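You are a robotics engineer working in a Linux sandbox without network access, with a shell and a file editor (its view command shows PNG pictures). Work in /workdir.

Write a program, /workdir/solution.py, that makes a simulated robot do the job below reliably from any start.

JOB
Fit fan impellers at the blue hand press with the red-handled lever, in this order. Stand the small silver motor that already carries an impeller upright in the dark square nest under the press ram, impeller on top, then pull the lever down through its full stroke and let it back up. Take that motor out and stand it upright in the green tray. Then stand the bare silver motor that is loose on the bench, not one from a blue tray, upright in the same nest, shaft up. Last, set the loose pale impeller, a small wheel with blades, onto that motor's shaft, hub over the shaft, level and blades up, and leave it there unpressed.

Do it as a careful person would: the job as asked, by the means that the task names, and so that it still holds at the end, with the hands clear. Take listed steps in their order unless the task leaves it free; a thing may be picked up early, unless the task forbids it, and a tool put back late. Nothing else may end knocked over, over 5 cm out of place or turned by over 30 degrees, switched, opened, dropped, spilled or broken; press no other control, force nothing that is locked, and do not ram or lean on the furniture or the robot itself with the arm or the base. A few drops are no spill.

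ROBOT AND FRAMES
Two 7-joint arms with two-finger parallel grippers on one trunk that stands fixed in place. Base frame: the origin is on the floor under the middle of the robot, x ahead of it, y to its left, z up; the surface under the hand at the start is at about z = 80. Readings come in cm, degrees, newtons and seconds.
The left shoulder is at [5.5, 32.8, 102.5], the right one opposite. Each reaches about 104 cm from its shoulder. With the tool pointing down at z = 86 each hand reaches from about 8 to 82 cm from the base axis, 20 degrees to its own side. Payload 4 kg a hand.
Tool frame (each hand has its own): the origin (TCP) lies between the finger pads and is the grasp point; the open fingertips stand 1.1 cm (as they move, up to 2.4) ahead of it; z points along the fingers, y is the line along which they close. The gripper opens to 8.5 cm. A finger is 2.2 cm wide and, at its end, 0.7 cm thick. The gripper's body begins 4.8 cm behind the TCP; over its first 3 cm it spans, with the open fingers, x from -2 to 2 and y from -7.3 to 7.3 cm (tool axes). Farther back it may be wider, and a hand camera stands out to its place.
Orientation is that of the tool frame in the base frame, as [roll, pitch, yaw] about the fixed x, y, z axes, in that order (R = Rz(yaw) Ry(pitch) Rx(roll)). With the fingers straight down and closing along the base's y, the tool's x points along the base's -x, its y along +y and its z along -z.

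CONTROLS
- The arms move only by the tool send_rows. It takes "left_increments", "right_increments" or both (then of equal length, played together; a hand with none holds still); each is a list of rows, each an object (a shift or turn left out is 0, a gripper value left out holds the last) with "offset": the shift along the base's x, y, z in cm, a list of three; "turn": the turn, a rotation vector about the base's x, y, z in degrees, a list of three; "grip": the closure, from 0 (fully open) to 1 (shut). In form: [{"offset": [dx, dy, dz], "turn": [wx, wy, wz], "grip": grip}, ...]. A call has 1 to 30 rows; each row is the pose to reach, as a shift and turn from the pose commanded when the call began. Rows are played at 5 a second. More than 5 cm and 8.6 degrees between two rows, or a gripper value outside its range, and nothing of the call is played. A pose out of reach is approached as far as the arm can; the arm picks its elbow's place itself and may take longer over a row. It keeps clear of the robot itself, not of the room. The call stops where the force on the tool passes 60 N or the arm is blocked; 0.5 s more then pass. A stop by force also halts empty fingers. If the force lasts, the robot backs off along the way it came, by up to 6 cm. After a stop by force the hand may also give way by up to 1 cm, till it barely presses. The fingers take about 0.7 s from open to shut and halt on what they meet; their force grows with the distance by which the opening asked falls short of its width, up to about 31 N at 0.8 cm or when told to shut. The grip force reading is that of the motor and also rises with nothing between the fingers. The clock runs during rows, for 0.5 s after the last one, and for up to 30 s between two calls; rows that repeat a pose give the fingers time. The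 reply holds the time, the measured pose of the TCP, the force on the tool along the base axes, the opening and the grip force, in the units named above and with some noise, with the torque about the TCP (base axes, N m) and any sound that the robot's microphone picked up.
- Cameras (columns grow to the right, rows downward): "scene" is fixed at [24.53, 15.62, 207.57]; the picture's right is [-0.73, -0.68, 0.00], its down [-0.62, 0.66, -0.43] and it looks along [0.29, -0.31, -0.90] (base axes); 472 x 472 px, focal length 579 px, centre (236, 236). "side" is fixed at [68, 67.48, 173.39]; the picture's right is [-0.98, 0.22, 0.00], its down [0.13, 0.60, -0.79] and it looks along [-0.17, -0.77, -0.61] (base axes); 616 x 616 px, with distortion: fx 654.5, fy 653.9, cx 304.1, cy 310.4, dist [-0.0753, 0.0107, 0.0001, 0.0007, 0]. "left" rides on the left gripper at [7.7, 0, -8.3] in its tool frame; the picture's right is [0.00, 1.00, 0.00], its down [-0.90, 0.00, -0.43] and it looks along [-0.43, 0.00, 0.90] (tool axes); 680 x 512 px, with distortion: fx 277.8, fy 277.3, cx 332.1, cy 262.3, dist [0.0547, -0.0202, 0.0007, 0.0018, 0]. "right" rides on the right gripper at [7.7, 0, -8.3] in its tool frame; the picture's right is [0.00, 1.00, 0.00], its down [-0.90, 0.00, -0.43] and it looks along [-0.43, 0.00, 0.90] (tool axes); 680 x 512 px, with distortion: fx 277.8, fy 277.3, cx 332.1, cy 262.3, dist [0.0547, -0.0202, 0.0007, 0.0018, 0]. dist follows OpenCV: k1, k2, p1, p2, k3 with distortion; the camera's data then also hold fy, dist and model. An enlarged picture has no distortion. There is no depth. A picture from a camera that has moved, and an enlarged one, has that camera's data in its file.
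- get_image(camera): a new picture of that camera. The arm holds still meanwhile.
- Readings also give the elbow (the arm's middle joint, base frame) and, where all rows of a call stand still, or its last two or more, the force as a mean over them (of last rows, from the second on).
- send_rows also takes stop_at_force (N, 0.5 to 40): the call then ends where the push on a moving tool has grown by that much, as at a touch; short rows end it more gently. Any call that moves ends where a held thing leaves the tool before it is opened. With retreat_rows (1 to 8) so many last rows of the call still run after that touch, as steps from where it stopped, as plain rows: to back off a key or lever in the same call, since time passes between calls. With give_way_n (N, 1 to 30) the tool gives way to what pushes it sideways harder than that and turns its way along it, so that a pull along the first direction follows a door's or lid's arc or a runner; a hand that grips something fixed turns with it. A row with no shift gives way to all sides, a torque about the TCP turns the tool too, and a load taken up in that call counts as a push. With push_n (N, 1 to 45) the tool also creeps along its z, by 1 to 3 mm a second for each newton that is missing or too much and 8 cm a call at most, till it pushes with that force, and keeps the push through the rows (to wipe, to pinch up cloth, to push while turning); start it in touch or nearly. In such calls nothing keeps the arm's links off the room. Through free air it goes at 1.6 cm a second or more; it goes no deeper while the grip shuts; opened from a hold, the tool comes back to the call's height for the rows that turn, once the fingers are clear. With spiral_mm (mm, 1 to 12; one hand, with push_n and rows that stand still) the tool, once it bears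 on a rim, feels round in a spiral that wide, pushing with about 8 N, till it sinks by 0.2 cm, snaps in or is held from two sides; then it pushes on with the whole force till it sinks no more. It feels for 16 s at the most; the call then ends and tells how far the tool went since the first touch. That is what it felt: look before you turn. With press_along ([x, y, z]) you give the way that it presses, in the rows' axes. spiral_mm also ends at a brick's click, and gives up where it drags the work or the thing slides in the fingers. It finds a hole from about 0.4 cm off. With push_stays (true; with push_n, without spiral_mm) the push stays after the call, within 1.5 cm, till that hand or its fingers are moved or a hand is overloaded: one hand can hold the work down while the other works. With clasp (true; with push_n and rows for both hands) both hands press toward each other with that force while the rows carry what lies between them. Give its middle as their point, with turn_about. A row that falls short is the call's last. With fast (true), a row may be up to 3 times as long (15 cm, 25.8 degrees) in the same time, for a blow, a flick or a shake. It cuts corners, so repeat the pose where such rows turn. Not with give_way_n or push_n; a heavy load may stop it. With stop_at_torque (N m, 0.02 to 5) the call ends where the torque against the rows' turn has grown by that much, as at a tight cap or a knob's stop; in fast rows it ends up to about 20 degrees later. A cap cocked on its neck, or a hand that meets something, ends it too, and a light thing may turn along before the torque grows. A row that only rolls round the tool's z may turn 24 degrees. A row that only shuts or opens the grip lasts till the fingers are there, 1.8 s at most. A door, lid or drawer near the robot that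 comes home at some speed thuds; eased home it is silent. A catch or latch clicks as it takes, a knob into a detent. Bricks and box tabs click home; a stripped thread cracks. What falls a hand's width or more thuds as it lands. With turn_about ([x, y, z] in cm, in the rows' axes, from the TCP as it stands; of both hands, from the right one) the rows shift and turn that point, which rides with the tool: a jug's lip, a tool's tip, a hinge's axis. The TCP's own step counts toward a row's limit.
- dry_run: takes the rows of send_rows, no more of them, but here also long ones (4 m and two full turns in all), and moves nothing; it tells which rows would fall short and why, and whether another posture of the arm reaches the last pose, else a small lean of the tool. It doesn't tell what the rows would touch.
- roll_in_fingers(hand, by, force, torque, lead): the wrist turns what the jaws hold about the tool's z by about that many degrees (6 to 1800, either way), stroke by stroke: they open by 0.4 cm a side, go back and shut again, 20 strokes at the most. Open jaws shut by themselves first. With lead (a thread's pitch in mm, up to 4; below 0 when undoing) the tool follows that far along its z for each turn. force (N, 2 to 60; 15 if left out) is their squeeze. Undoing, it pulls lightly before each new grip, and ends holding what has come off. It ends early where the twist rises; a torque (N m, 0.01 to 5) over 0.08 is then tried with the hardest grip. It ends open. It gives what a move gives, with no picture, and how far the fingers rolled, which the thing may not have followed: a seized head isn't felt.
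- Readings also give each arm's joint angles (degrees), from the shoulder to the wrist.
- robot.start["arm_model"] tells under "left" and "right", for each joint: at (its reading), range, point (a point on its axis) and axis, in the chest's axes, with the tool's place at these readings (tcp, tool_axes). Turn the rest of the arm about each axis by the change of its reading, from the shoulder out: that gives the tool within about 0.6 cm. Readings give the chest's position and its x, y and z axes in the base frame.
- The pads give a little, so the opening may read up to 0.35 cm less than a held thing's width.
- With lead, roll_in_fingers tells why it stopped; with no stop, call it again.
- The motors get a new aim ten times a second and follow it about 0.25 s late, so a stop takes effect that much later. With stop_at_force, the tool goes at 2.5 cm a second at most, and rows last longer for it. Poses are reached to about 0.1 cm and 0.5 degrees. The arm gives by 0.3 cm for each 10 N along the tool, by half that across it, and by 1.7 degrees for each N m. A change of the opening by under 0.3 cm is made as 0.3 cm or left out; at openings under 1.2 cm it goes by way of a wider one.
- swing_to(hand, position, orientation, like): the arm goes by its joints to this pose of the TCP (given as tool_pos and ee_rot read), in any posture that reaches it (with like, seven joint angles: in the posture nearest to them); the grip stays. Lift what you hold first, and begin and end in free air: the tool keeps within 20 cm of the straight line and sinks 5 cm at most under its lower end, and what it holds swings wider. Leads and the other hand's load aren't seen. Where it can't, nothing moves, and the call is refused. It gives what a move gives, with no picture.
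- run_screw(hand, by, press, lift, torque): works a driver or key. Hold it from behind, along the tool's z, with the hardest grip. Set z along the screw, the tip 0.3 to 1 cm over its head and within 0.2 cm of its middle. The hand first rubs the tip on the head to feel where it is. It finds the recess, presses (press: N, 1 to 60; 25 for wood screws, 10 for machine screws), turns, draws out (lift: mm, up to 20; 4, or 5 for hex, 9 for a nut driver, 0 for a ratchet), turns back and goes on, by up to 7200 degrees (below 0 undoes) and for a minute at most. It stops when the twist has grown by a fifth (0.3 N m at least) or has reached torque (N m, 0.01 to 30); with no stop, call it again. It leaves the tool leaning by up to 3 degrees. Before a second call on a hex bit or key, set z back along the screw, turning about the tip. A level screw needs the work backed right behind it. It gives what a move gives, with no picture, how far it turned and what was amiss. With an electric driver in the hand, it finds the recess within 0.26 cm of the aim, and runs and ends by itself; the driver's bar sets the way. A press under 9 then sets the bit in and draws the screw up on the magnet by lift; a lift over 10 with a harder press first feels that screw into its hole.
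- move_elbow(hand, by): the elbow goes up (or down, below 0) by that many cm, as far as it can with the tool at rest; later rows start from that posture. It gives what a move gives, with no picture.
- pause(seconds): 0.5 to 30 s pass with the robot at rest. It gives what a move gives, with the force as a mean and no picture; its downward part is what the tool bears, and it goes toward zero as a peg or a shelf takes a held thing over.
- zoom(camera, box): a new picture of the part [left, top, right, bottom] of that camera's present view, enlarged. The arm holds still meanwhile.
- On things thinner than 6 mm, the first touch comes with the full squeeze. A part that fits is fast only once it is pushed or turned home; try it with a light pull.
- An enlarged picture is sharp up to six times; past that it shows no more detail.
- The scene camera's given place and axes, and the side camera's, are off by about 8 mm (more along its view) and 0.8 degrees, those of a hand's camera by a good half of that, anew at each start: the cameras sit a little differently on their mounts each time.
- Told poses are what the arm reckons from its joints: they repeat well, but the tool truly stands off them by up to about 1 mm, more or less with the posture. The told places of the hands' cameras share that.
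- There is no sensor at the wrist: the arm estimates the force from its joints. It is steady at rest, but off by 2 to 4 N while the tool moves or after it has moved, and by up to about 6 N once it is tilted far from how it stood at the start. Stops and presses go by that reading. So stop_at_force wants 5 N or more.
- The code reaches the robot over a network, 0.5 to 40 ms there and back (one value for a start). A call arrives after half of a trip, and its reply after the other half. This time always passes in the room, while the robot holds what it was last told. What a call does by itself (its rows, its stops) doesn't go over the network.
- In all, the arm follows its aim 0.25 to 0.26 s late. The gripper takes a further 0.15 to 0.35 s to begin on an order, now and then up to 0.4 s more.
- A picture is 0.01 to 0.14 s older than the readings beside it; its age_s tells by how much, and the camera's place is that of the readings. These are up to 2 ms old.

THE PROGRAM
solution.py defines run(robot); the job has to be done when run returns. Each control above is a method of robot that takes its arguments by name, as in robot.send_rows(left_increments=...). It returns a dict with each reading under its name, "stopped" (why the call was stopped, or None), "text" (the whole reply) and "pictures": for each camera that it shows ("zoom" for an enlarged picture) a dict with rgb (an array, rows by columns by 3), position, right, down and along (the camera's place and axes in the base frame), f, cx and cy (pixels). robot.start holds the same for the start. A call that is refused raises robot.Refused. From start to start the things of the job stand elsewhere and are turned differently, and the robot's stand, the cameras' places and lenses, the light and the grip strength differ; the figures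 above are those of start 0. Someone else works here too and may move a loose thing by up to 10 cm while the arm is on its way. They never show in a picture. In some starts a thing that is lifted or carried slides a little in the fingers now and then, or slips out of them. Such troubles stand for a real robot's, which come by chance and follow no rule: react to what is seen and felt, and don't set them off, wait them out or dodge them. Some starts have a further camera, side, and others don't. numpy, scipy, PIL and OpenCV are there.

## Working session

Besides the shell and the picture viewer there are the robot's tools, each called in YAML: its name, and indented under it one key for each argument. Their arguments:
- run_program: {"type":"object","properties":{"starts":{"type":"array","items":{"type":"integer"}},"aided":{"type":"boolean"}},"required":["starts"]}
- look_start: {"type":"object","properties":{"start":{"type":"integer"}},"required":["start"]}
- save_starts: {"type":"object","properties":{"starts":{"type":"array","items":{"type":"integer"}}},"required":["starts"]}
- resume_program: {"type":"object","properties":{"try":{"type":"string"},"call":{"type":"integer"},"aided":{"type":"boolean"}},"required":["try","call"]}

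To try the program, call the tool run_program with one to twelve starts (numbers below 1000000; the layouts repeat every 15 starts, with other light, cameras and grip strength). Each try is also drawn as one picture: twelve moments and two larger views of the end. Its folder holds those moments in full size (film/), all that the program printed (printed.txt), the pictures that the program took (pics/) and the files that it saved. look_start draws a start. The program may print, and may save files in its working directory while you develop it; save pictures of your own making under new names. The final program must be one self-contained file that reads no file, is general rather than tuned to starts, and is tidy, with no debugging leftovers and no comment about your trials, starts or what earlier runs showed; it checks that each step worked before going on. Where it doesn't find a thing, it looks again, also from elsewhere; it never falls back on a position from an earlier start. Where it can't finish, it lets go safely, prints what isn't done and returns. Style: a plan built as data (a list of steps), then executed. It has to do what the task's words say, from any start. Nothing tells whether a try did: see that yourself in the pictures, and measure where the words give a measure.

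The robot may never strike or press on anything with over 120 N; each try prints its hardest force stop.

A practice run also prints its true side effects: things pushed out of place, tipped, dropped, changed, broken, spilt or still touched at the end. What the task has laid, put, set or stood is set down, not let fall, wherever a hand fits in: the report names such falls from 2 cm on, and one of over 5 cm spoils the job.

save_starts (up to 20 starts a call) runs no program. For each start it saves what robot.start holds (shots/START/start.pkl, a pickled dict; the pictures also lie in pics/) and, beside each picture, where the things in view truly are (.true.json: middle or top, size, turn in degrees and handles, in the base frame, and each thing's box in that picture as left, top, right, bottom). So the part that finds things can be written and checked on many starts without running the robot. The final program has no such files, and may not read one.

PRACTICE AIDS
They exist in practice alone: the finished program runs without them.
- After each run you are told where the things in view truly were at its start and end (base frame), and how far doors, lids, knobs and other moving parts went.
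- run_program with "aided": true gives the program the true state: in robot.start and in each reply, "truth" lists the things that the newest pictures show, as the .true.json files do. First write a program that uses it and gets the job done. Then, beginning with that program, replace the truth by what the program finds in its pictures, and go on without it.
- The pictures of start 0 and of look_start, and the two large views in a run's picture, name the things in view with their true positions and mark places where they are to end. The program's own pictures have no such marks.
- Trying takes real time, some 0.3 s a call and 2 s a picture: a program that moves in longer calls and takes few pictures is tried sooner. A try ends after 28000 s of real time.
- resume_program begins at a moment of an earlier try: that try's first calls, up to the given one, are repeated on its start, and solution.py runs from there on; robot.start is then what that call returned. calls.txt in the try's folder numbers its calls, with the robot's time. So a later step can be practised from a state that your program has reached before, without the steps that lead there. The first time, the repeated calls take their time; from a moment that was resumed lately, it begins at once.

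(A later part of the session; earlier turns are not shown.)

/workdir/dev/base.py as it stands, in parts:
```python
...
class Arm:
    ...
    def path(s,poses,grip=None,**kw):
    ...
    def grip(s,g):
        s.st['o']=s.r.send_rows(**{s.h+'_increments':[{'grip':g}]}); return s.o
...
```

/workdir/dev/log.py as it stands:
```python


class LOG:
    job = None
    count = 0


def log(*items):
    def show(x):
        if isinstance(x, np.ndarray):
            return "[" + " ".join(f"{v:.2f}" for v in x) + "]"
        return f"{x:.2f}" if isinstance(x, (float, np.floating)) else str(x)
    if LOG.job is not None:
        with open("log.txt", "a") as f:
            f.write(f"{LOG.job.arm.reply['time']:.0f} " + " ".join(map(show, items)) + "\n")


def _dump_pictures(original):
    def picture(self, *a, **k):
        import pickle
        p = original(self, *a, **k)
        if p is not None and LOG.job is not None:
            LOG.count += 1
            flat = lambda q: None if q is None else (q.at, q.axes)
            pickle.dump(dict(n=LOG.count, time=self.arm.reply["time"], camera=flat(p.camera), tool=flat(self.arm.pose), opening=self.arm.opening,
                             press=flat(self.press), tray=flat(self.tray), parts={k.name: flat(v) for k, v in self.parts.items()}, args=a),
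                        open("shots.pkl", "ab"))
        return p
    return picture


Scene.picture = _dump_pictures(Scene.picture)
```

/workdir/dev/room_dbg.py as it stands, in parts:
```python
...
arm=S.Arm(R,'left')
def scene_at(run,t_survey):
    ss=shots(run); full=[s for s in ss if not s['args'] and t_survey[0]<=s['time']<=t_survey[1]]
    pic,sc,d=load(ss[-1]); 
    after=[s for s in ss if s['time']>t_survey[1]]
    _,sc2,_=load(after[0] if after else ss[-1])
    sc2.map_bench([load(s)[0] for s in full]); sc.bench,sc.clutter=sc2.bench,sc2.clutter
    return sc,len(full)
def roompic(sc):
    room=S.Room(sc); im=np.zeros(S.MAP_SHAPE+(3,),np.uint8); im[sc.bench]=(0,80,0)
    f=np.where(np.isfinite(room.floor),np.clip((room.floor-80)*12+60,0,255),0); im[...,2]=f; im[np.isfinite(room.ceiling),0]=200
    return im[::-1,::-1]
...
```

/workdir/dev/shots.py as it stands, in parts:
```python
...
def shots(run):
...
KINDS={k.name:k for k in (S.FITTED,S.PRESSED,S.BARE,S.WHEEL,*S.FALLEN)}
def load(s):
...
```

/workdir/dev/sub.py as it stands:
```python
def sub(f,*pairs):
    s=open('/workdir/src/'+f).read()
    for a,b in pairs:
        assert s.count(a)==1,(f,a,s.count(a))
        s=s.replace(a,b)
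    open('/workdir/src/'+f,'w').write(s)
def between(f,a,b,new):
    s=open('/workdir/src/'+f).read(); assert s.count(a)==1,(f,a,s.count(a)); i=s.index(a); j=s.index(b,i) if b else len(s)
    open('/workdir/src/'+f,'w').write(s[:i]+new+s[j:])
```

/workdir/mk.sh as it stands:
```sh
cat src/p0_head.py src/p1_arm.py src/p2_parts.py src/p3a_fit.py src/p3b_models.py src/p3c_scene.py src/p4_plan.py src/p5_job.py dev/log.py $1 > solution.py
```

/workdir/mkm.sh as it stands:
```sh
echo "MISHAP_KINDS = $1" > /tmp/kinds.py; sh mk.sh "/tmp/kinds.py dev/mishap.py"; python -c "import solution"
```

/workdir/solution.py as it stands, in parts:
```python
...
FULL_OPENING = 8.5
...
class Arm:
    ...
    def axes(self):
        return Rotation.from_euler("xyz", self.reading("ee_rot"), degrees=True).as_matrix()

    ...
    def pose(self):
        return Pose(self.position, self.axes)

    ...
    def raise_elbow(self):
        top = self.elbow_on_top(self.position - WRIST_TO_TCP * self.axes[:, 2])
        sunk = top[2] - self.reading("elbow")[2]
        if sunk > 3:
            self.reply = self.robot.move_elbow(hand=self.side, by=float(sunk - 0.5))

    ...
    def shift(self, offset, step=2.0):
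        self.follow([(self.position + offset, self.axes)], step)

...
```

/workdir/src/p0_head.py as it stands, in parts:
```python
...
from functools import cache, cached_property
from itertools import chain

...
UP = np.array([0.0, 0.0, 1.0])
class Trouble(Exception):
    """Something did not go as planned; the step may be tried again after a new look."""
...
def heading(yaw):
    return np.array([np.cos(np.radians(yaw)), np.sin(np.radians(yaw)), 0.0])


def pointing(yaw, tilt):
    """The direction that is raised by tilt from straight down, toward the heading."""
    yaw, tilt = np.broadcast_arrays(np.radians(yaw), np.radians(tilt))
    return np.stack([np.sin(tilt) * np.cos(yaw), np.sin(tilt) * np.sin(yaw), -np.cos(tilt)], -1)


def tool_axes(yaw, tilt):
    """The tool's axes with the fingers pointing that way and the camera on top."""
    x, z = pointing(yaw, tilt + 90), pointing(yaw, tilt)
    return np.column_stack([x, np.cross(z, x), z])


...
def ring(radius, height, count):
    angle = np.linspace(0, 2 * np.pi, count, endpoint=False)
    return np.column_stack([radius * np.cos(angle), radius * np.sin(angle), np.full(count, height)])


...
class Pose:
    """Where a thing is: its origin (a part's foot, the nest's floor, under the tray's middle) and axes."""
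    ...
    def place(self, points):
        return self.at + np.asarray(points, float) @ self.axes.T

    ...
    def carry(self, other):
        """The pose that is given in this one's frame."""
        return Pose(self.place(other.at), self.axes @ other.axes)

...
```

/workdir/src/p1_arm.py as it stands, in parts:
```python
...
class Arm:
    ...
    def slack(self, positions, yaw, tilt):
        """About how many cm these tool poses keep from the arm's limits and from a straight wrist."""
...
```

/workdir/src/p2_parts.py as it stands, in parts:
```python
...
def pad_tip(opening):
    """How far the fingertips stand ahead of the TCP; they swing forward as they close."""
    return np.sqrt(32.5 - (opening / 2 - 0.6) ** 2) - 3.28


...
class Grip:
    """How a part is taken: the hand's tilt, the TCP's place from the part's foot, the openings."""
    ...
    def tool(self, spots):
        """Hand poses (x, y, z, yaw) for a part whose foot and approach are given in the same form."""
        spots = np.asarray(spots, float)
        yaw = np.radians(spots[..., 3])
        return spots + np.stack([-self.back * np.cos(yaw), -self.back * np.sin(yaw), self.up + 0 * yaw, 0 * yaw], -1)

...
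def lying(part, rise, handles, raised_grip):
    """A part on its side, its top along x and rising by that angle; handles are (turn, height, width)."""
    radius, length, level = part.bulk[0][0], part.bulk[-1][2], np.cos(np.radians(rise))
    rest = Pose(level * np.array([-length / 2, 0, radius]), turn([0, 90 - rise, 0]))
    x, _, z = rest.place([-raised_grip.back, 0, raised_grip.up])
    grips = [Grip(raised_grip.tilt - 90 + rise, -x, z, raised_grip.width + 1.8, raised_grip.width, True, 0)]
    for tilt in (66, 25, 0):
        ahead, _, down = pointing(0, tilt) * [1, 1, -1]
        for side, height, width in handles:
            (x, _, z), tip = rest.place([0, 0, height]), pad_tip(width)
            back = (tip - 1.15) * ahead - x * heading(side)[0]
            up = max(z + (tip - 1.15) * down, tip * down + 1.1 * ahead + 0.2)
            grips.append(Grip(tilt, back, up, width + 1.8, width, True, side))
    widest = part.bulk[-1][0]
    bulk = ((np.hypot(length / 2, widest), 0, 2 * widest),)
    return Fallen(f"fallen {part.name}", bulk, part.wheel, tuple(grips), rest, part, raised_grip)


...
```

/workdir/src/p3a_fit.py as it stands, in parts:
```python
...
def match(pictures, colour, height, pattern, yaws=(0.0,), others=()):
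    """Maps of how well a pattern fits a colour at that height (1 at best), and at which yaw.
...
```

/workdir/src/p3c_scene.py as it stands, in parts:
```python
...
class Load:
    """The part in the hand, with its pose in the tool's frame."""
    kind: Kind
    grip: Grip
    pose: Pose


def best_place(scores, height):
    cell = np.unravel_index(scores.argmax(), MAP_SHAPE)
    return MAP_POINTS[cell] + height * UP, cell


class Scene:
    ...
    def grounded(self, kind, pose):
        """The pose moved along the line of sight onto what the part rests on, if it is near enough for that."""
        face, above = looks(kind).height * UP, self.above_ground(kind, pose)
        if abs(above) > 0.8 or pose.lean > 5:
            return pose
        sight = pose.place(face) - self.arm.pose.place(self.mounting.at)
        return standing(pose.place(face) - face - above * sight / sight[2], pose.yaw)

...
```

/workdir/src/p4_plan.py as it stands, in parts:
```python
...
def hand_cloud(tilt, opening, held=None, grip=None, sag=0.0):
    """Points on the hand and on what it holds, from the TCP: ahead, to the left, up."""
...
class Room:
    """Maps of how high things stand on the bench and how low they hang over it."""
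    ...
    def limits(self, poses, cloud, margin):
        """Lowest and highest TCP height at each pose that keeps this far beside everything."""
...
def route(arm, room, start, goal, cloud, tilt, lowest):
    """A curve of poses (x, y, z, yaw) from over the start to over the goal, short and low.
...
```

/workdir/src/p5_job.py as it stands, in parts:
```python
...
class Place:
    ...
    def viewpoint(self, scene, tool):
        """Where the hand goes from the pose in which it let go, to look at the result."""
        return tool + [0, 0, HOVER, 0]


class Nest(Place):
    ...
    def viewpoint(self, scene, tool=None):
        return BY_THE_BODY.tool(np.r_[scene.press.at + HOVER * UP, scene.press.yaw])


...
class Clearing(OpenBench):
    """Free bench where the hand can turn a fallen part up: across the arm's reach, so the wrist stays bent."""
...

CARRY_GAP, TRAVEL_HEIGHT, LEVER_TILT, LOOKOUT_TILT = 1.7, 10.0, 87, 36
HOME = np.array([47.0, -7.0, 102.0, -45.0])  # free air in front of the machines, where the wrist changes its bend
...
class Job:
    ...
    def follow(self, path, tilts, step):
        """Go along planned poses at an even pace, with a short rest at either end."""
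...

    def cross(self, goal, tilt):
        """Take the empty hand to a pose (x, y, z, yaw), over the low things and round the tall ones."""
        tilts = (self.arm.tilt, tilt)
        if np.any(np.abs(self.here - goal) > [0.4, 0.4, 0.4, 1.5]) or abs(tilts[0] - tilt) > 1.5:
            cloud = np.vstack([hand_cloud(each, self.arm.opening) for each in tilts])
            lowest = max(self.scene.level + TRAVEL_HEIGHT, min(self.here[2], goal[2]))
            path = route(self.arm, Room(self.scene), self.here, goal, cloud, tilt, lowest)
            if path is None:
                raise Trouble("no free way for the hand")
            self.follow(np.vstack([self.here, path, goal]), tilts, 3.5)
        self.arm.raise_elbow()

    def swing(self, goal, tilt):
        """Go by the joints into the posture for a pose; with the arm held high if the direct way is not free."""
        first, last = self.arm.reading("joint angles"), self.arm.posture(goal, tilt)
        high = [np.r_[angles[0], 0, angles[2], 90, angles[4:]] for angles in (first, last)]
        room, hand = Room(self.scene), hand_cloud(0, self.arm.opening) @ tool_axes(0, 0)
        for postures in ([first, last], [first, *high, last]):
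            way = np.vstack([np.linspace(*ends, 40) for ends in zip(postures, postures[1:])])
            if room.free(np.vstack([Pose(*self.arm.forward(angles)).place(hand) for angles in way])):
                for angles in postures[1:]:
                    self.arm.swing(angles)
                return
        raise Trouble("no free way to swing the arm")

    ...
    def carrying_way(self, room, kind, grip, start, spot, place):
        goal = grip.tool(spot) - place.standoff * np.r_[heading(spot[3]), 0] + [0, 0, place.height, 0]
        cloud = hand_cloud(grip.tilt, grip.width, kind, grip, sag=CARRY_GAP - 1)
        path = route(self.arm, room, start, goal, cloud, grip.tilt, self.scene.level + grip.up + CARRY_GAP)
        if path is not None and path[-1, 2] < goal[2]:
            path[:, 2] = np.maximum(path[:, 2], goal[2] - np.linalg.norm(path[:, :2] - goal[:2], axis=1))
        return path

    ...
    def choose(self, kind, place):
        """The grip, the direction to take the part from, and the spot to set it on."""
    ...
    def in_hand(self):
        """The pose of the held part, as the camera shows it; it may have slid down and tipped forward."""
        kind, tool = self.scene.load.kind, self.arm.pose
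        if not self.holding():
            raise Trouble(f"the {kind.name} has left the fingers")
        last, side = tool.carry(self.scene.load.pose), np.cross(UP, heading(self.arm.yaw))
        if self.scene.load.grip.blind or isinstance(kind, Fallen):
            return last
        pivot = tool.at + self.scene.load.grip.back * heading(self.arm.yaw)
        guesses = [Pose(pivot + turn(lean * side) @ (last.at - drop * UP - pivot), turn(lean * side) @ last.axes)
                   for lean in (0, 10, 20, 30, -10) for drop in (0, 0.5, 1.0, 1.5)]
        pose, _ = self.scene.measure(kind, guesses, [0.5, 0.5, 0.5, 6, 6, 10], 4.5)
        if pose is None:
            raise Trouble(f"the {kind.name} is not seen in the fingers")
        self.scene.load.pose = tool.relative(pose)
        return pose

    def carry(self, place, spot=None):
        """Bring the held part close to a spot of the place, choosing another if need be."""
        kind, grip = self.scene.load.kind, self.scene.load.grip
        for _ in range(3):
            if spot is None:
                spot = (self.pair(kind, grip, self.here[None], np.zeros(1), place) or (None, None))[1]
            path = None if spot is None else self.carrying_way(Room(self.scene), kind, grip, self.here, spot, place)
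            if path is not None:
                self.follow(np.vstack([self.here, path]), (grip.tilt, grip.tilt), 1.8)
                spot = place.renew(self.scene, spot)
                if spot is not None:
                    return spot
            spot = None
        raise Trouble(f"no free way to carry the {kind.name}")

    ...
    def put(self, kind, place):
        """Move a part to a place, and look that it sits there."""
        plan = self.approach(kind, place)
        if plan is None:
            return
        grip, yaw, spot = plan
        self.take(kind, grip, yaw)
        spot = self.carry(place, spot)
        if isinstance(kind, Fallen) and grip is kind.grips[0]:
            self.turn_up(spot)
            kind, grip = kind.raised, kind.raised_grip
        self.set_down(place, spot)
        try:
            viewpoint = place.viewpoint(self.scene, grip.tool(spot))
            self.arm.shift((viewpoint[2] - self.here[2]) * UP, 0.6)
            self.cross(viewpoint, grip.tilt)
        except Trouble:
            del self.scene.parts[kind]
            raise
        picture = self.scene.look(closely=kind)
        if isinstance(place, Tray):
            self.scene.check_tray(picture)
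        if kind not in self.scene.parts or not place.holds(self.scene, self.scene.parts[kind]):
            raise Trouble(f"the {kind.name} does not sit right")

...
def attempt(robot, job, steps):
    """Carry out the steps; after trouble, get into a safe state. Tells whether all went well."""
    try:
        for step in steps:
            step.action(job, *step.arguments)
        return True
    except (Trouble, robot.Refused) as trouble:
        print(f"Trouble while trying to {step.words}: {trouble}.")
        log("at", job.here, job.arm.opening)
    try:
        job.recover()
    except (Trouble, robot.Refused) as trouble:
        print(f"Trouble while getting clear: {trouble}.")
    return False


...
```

View /workdir/v/t.png

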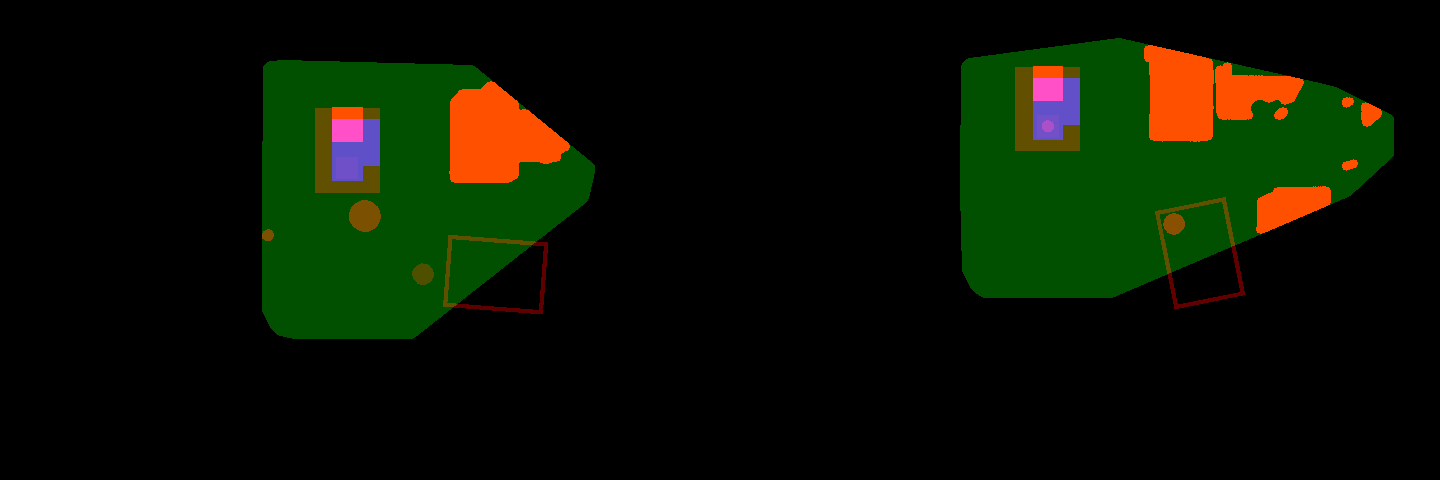

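View /workdir/v/t2.png

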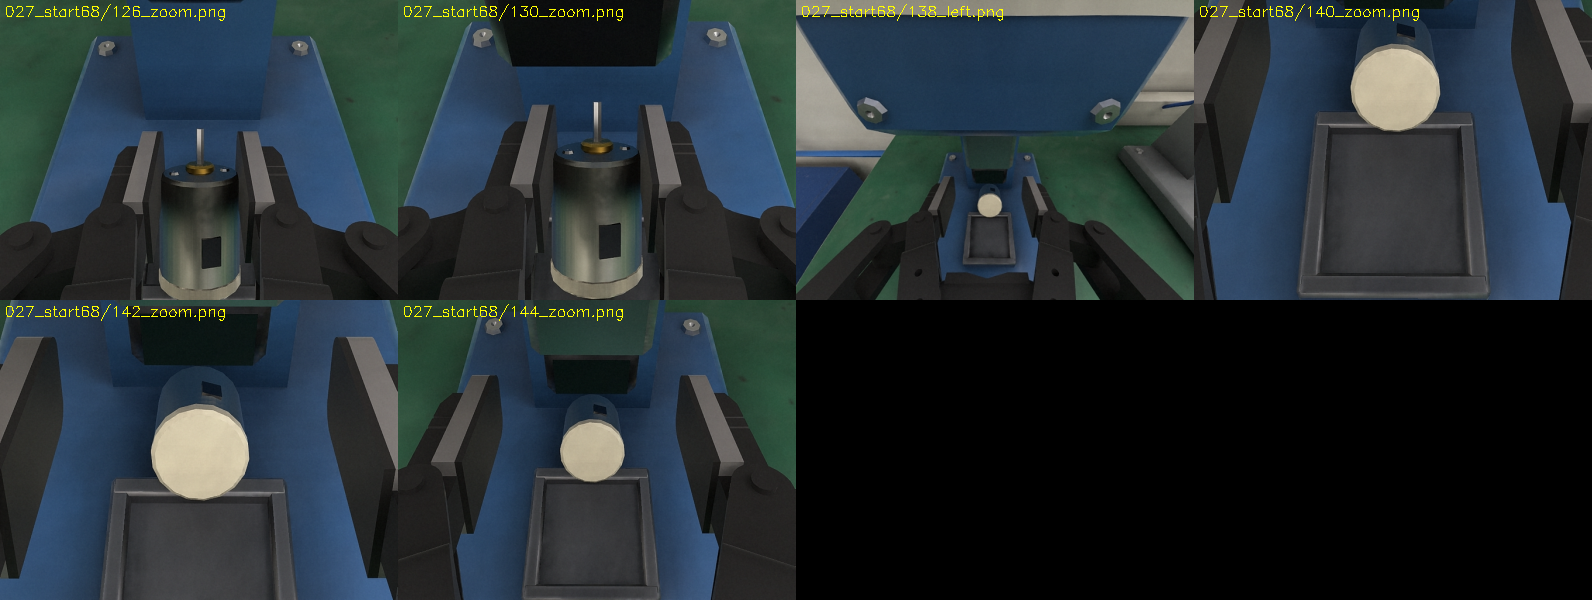

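```bash
cd /workdir && cat > /tmp/a.py <<'E'
import sys; sys.path.insert(0,'/workdir/dev')
from room_dbg import *
b,m=scene_at('027_start73',(0,45)); room=S.Room(b)
here=np.array([77.59,18.02,93.29,-8.12]); goal=here-np.r_[7*S.heading(-8),0]
print(S.route(arm,room,here,goal,S.hand_cloud(66,6.81),66,93.29) is None)
P=np.linspace(here,goal,15)
for m in S.MARGINS: print(m,np.round(room.limits(P,S.hand_cloud(66,6.81),m),1))
ss=shots('027_start72'); print([(s['time'],bool(s['args'])) for s in ss[-16:]])
a,n=scene_at('027_start72',(160,192.1)); room=S.Room(a); print(n)
here=np.array([41.96,-21.98,107.96,-14.76])
for tilts in ((36,0),(36,25),(36,66)):
    cloud=np.vstack([S.hand_cloud(t,8.46) for t in tilts])
    print(tilts,S.route(arm,room,here,S.HOME,cloud,tilts[1],102) is None,[np.round(room.limits(np.array([here,S.HOME]),cloud,m)[0]) for m in S.MARGINS],arm.slack(here[None,:3],here[3],tilts[1]))
E
python /tmp/a.py
```

```text
False
1.5 [[ 86.2  86.2  86.2  86.2  86.2  86.2  86.2  86.2  86.2  86.2  84.9  84.9
   84.9  84.9  84.9]
 [ 88.2  88.2  98.6  98.6  98.6  98.6  98.6  99.   99.4  99.4  99.8  99.8
  100.2   inf   inf]]
1.0 [[ 86.2  86.2  86.2  86.2  86.2  86.2  86.2  86.2  84.9  84.9  84.9  84.9
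   84.9  84.9  84.9]
 [ 88.2  98.6  98.6  98.6  98.6  98.6  99.   99.4  99.4  99.8  99.8 100.2
    inf   inf   inf]]
0.6 [[ 85.4  85.8  86.2  86.2  86.2  86.2  86.2  84.9  84.9  84.9  84.9  84.9
   84.9  84.9  84.9]
 [ 98.6  98.6  98.6  98.6  98.6  99.   99.4  99.4  99.8  99.8 100.2   inf
    inf   inf   inf]]
0.25 [[ 84.9  84.9  85.4  84.9  84.9  84.9  84.9  84.9  84.9  84.9  84.9  84.9
   84.9  84.9  84.9]
 [ 98.6  98.6  98.6  98.6  99.   99.   99.4  99.8  99.8 100.2 100.2   inf
    inf   inf   inf]]
[(133.1, True), (145.7, False), (147.1, True), (152.2, True), (157.6, True), (178.8, False), (180.2, True), (188.7, False), (192.3, False), (196.7, False), (198.6, False), (200.5, False), (202.2, False), (204.1, False), (205.8, False), (207.6, False)]
2
(36, 0) False [array([80., 85.], dtype=float32), array([79., 84.], dtype=float32), array([79., 84.], dtype=float32), array([79., 83.], dtype=float32)] [-6.99269256]
(36, 25) False [array([80., 85.], dtype=float32), array([79., 84.], dtype=float32), array([79., 84.], dtype=float32), array([79., 84.], dtype=float32)] [4.58142008]
(36, 66) False [array([84., 85.], dtype=float32), array([84., 84.], dtype=float32), array([84., 83.], dtype=float32), array([84., 83.], dtype=float32)] [-4.42539432]
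```

```bash
cd /workdir && cat > /tmp/a.py <<'E'
import sys; sys.path.insert(0,'/workdir/dev')
from room_dbg import *
a,n=scene_at('027_start72',(160,192.5)); room=S.Room(a); print(n)
here=np.array([41.96,-21.98,107.96,-14.76])
for tilts in ((36,0),(36,25),(36,66)):
    cloud=np.vstack([S.hand_cloud(t,8.46) for t in tilts])
    print(tilts,S.route(arm,room,here,S.HOME,cloud,tilts[1],102) is None,[np.round(room.limits(np.array([here,S.HOME]),cloud,m)[0]) for m in S.MARGINS],arm.slack(here[None,:3],here[3],tilts[1]))
job=S.Job.__new__(S.Job); job.arm=arm; job.scene=a; a.arm=arm
kind=[k for k in a.parts if isinstance(k,S.Fallen)][0]
for up in (True,False):
    try:
        g,y,s=job.choose(kind,S.Clearing(a.parts[kind].at,kind,up)); print(up,g,y,s)
        goal=g.tool(np.r_[a.parts[kind].at+S.HOVER*S.UP,y]); cloud=np.vstack([S.hand_cloud(t,8.46) for t in (36,g.tilt)])
        print(goal,S.route(arm,room,here,goal,cloud,g.tilt,goal[2]) is None,[np.round(room.limits(np.array([here,goal]),cloud,m)) for m in S.MARGINS])
    except S.Trouble as e: print(up,e)
cv2.imwrite('/workdir/v/t.png',roompic(a))
E
python /tmp/a.py
```

```text
3
(36, 0) False [array([80., 85.], dtype=float32), array([79., 84.], dtype=float32), array([79., 84.], dtype=float32), array([79., 83.], dtype=float32)] [-6.99269256]
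(36, 25) False [array([80., 85.], dtype=float32), array([79., 84.], dtype=float32), array([79., 84.], dtype=float32), array([79., 84.], dtype=float32)] [4.58142008]
(36, 66) False [array([84., 85.], dtype=float32), array([84., 84.], dtype=float32), array([84., 83.], dtype=float32), array([84., 83.], dtype=float32)] [-4.42539432]
True Grip(tilt=-10, back=np.float64(0.9764311834976407), up=np.float64(3.3735617518033063), opening=4.6, width=2.8, blind=True, turn=0) -141.17899677692975 [  43.87858871    8.67152424   80.0717504  -127.20415844]
[  56.63933426    9.28363865   90.24531215 -141.17899678] True [array([[ 80., 100.],
       [ inf,  70.]], dtype=float32), array([[79., 99.],
       [inf, 71.]], dtype=float32), array([[79., 87.],
       [inf, 71.]], dtype=float32), array([[79., 87.],
       [inf, 73.]], dtype=float32)]
False Grip(tilt=66, back=np.float64(2.36801050516349), up=np.float64(2.955670629708772), opening=7.0, width=5.2, blind=True, turn=180) 38.82100322307025 [43.87858871  8.67152424 80.0717504  52.79584156]
[54.03365227  7.18704342 89.82742103 38.82100322] False [array([[84., 87.],
       [inf, inf]], dtype=float32), array([[84., 87.],
       [inf, inf]], dtype=float32), array([[84., 86.],
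       [inf, inf]], dtype=float32), array([[84., 80.],
       [inf, inf]], dtype=float32)]
```

```bash
cd /workdir && cat > dev/slides.py <<'E'
import sys,re,glob,pickle,os
import numpy as np
def shots(run):
    out=[]
    if not os.path.exists(run+'/shots.pkl'): return out
    f=open(run+'/shots.pkl','rb')
    while True:
        try: out.append(pickle.load(f))
        except EOFError: return out
n=0;tot={}
for run in sorted(sum((glob.glob(f'/workdir/runs/{p}_start*') for p in sys.argv[1:]),[])):
    L=open(run+'/log.txt').read().split('\n'); ss=shots(run)
    for i,l in enumerate(L):
        m=re.match(r'(\d+) TAKEN (.*?) (-?\d+) ([\d.]+) ([\d.]+)$',l) or re.match(r'(\d+) TAKEN (.*?) ()()([\d.]+)$',l)
        if not m: continue
        name=m[2]; tot[name]=tot.get(name,0)+1
        for l2 in L[i+1:i+8]:
            if 'STOP' in l2: print(run[-11:],name,m[4],'OUT',l2[-32:]); break
            k=re.match(r'(\d+) '+name+r' ([\d.]+) \[(.*)\] (\S+) (\S+)',l2)
            if k and ss:
                s=min((s for s in ss if s['args']),key=lambda s:abs(s['time']-int(k[1])))
                z=float(k[3].split()[2]); up=float(m[4]) if m[4] else np.nan; d=s['tool'][0][2]-z-up
                if abs(d)>0.35 or float(k[5])>3: print(run[-11:],name,m[4],'slid',round(d,2),'lean',k[5])
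                break
print(tot)
E
python dev/slides.py 024 025 026 027
```

```text
026_start61 motor with the loose impeller 2.70 slid 1.32 lean 19.61
026_start61 pressed motor 5.00 slid 5.93 lean 0.15
026_start61 fallen bare motor 2.17 slid 6.88 lean 0.00
026_start63 motor with the loose impeller 2.70 slid 1.18 lean 19.64
026_start63 pressed motor 5.00 OUT  one 1 [40.06 -10.14 89.62] 3.28
027_start68 bare motor 2.75 slid 0.67 lean 43.94
027_start72 pressed motor 5.00 OUT d one 1 [60.71 10.58 90.32] 3.00
027_start73 bare motor 2.75 OUT d one 1 [69.97 17.03 87.97] 0.00
{'motor with the loose impeller': 14, 'pressed motor': 14, 'bare motor': 11, 'fallen bare motor': 1, 'fallen pressed motor': 2, 'impeller': 8}
```

```bash
cd /workdir && ls runs | grep -c . ; for r in runs/024_start* runs/025_start*; do echo -n "$(basename $r): "; grep -h "TAKEN\|STOP" $r/log.txt | sed -e 's/^[0-9]* //; s/stopped in row \([0-9]*\).*measured one/\1/; s/motor with the loose impeller/F/; s/pressed motor/P/; s/bare motor/B/; s/impeller/W/; s/TAKEN //' | cut -c1-42 | tr '\n' '|' | cut -c1-260; echo; done; grep -h -B1 "  off" runs/02[45]_start*/log.txt | grep -v "off\|--" | awk '{ if ($NF>3) print }' | cut -c1-110
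```

```text
75
024_start3: 
024_start4: STOP 28 1 [52.96 -23.86 85.15] 0.00|

024_start5: 
024_start6: 
024_start7: STOP 21 1 [61.24 13.10 85.30] 3.33|STOP 8 1 [64.28 13.14 87.67] 2.96|

024_start8: 
025_start45: STOP 19 1 [51.12 -1.68 83.85] 3.12|

025_start46: STOP 18 1 [57.90 -9.70 84.43] 0.00|

025_start47: 
025_start48: 
025_start49: STOP 24 1 [61.01 4.00 87.79] 0.00|STOP 12 1 [56.52 6.09 85.86] 0.73|

025_start50: 
025_start54: 
025_start55: STOP 29 1 [55.15 -31.39 90.43] 2.03|

025_start56: 
025_start57: 
025_start58: STOP 7 1 [77.89 11.57 88.15] 0.00|

025_start59: 
72 motor with the loose impeller 0.70 [67.92 8.15 84.75] 19.93
68 motor with the loose impeller 0.72 [72.95 13.02 84.70] 19.62
151 pressed motor 0.72 [51.21 -19.78 81.30] 19.75
148 pressed motor 0.71 [51.06 -49.93 81.41] 20.06
168    snapped [64.50 -7.02 80.15]
```

```bash
cd /workdir && python - <<'E'
import sys; sys.path.insert(0,'dev')
from sub import *
between('p5_job.py','    def cross(self','    def swing(self','''    def glide(self, goal, tilt):
        """Take the empty hand to a pose (x, y, z, yaw), over the low things and round the tall ones, if it can."""
        tilts = (self.arm.tilt, tilt)
        if np.any(np.abs(self.here - goal) > [0.4, 0.4, 0.4, 1.5]) or abs(tilts[0] - tilt) > 1.5:
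            cloud = np.vstack([hand_cloud(each, self.arm.opening) for each in tilts])
            lowest = max(self.scene.level + TRAVEL_HEIGHT, min(self.here[2], goal[2]))
            path = route(self.arm, Room(self.scene), self.here, goal, cloud, tilt, lowest)
            if path is None:
                return False
            self.follow(np.vstack([self.here, path, goal]), tilts, 3.5)
        self.arm.raise_elbow()
        return True

    def cross(self, goal, tilt):
        """Glide to a pose; if there is no way, draw back, and if need be change the tilt at home."""
        if not self.glide(goal, tilt):
            log("draw back")
            with suppress(FellShort):
                self.arm.shift(-3 * self.arm.axes[:, 2])
            detour = [(HOME, max(self.arm.tilt, 0)), (HOME, max(tilt, 0)), (goal, tilt)]
            if not self.glide(goal, tilt) and not all(self.glide(*leg) for leg in detour):
                raise Trouble("no free way for the hand")

''')
sub('p5_job.py',('''        cloud = hand_cloud(grip.tilt, grip.width, kind, grip, sag=CARRY_GAP - 1)
        path = route(self.arm, room, start, goal, cloud, grip.tilt, self.scene.level + grip.up + CARRY_GAP)
''','''        gap = CARRY_GAP + (self.scene.load.sunk if self.scene.load else 0)
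        cloud = hand_cloud(grip.tilt, grip.width, kind, grip, sag=gap - 1)
        path = route(self.arm, room, start, goal, cloud, grip.tilt, self.scene.level + grip.up + gap)
'''),
('''        for _ in range(3):
            levelling =''','''        for _ in range(3):
            if held.lean > MOST_LEAN and place.final:
                raise Trouble(f"the {kind.name} hangs askew in the fingers")
            levelling ='''),
('''CARRY_GAP, TRAVEL_HEIGHT''','''MOST_LEAN = 27  # from which a motor that is let go still rocks back onto its foot
CARRY_GAP, TRAVEL_HEIGHT'''),
("for lean in (0, 10, 20, 30, -10)","for lean in (0, 10, 20, 30, -10, 45)"),
('''            self.arm.shift((viewpoint[2] - self.here[2]) * UP, 0.6)
            self.cross(viewpoint, grip.tilt)
''','''            self.arm.follow([(np.r_[self.here[:2], viewpoint[2]], tool_axes(spot[3], grip.tilt))], 0.6)
            self.cross(viewpoint, grip.tilt)
'''))
sub('p3c_scene.py',('''    grip: Grip
    pose: Pose
''','''    grip: Grip
    pose: Pose

    @property
    def sunk(self):
        """How much lower its foot hangs than when it was taken."""
        held = Pose(self.grip.up * UP, tool_axes(0, self.grip.tilt)).carry(self.pose)
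        return max(-held.place(ring(self.kind.bulk[0][0], 0, 12))[:, 2].min(), 0)
'''),("if abs(above) > 0.8 or pose.lean > 5:","if abs(above) > (0.4 if isinstance(kind, Fallen) else 0.8) or pose.lean > 5:"))
between('p2_parts.py','    for tilt in (66, 25, 0):','    widest = part','''    for (askew, lift), tilt, (side, height, width) in product([(0, 0), (0, 0.6), (-20, 0), (20, 0)], (66, 25, 0), handles):
        (ahead, _, down), (x, _, z), tip = pointing(0, tilt) * [1, 1, -1], rest.place([0, 0, height]), pad_tip(width)
        back = (tip - 1.15) * ahead - x * heading(side + askew)[0]
        up = max(z + (tip - 1.15) * down, tip * down + 1.1 * ahead + 0.3) + lift
        grips.append(Grip(tilt, back, up, min(width + 1.8 + abs(askew) / 25, FULL_OPENING), width, True, side + askew))
''')
sub('p0_head.py',("import chain","import chain, product"))
E
cat >> dev/log.py <<'E'


def _dump_trouble(original):
    def recover(self):
        import pickle, sys, traceback
        sc, flat = self.scene, lambda q: None if q is None else (q.at, q.axes)
        pickle.dump(dict(time=self.arm.reply["time"], reply={k: v for k, v in self.arm.reply.items() if k.startswith("left")},
                         press=flat(sc.press), tray=flat(sc.tray), parts={k.name: flat(v) for k, v in sc.parts.items()},
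                         bench=None if sc.bench is None else np.packbits(sc.bench), clutter=None if sc.clutter is None else np.packbits(sc.clutter),
                         model={k: self.robot.start[k] for k in ("arm_model", "chest axes", "chest position")}),
                    open("troubles.pkl", "ab"))
        return original(self)
    return recover


Job.recover = _dump_trouble(Job.recover)
E
python - <<'E'
import sys; sys.path.insert(0,'/workdir/dev')
from sub import *
sub('p5_job.py',('''        log("at", job.here, job.arm.opening)''','''        log("TROUBLE", trouble, job.here, job.arm.tilt, job.arm.opening, [f.name for f in __import__("traceback").extract_tb(trouble.__traceback__)][1:])'''))
E
cat > dev/trouble.py <<'E'
import sys,pickle; sys.path.insert(0,'/workdir/dev')
from shots import *
def troubles(run):
    f=open(f'/workdir/runs/{run}/troubles.pkl','rb'); out=[]
    while True:
        try: out.append(pickle.load(f))
        except EOFError: return out
def job_at(t):
    class R: start={**t['model'],**t['reply'],'time':t['time'],'pictures':{'left':None}}
    job=S.Job(R); sc=job.scene
    sc.press=S.Pose(*t['press']); sc.tray=t['tray'] and S.Pose(*t['tray']); sc.parts={KINDS[k]:S.Pose(*v) for k,v in t['parts'].items()}; sc.loose=list(sc.parts)
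    sc.bench,sc.clutter=(np.unpackbits(t[k]).reshape(S.MAP_SHAPE)>0 for k in ('bench','clutter'))
    return job
def roompic(sc):
    room=S.Room(sc); im=np.zeros(S.MAP_SHAPE+(3,),np.uint8); im[sc.bench]=(0,80,0)
    f=np.where(np.isfinite(room.floor),np.clip((room.floor-80)*12+60,0,255),0); im[...,2]=f; im[np.isfinite(room.ceiling),0]=200
    return im[::-1,::-1]
E
sh mkm.sh '{"pressed motor": (0.02,0.98)}' && grep -c MISHAP solution.py
```

```text
6
```

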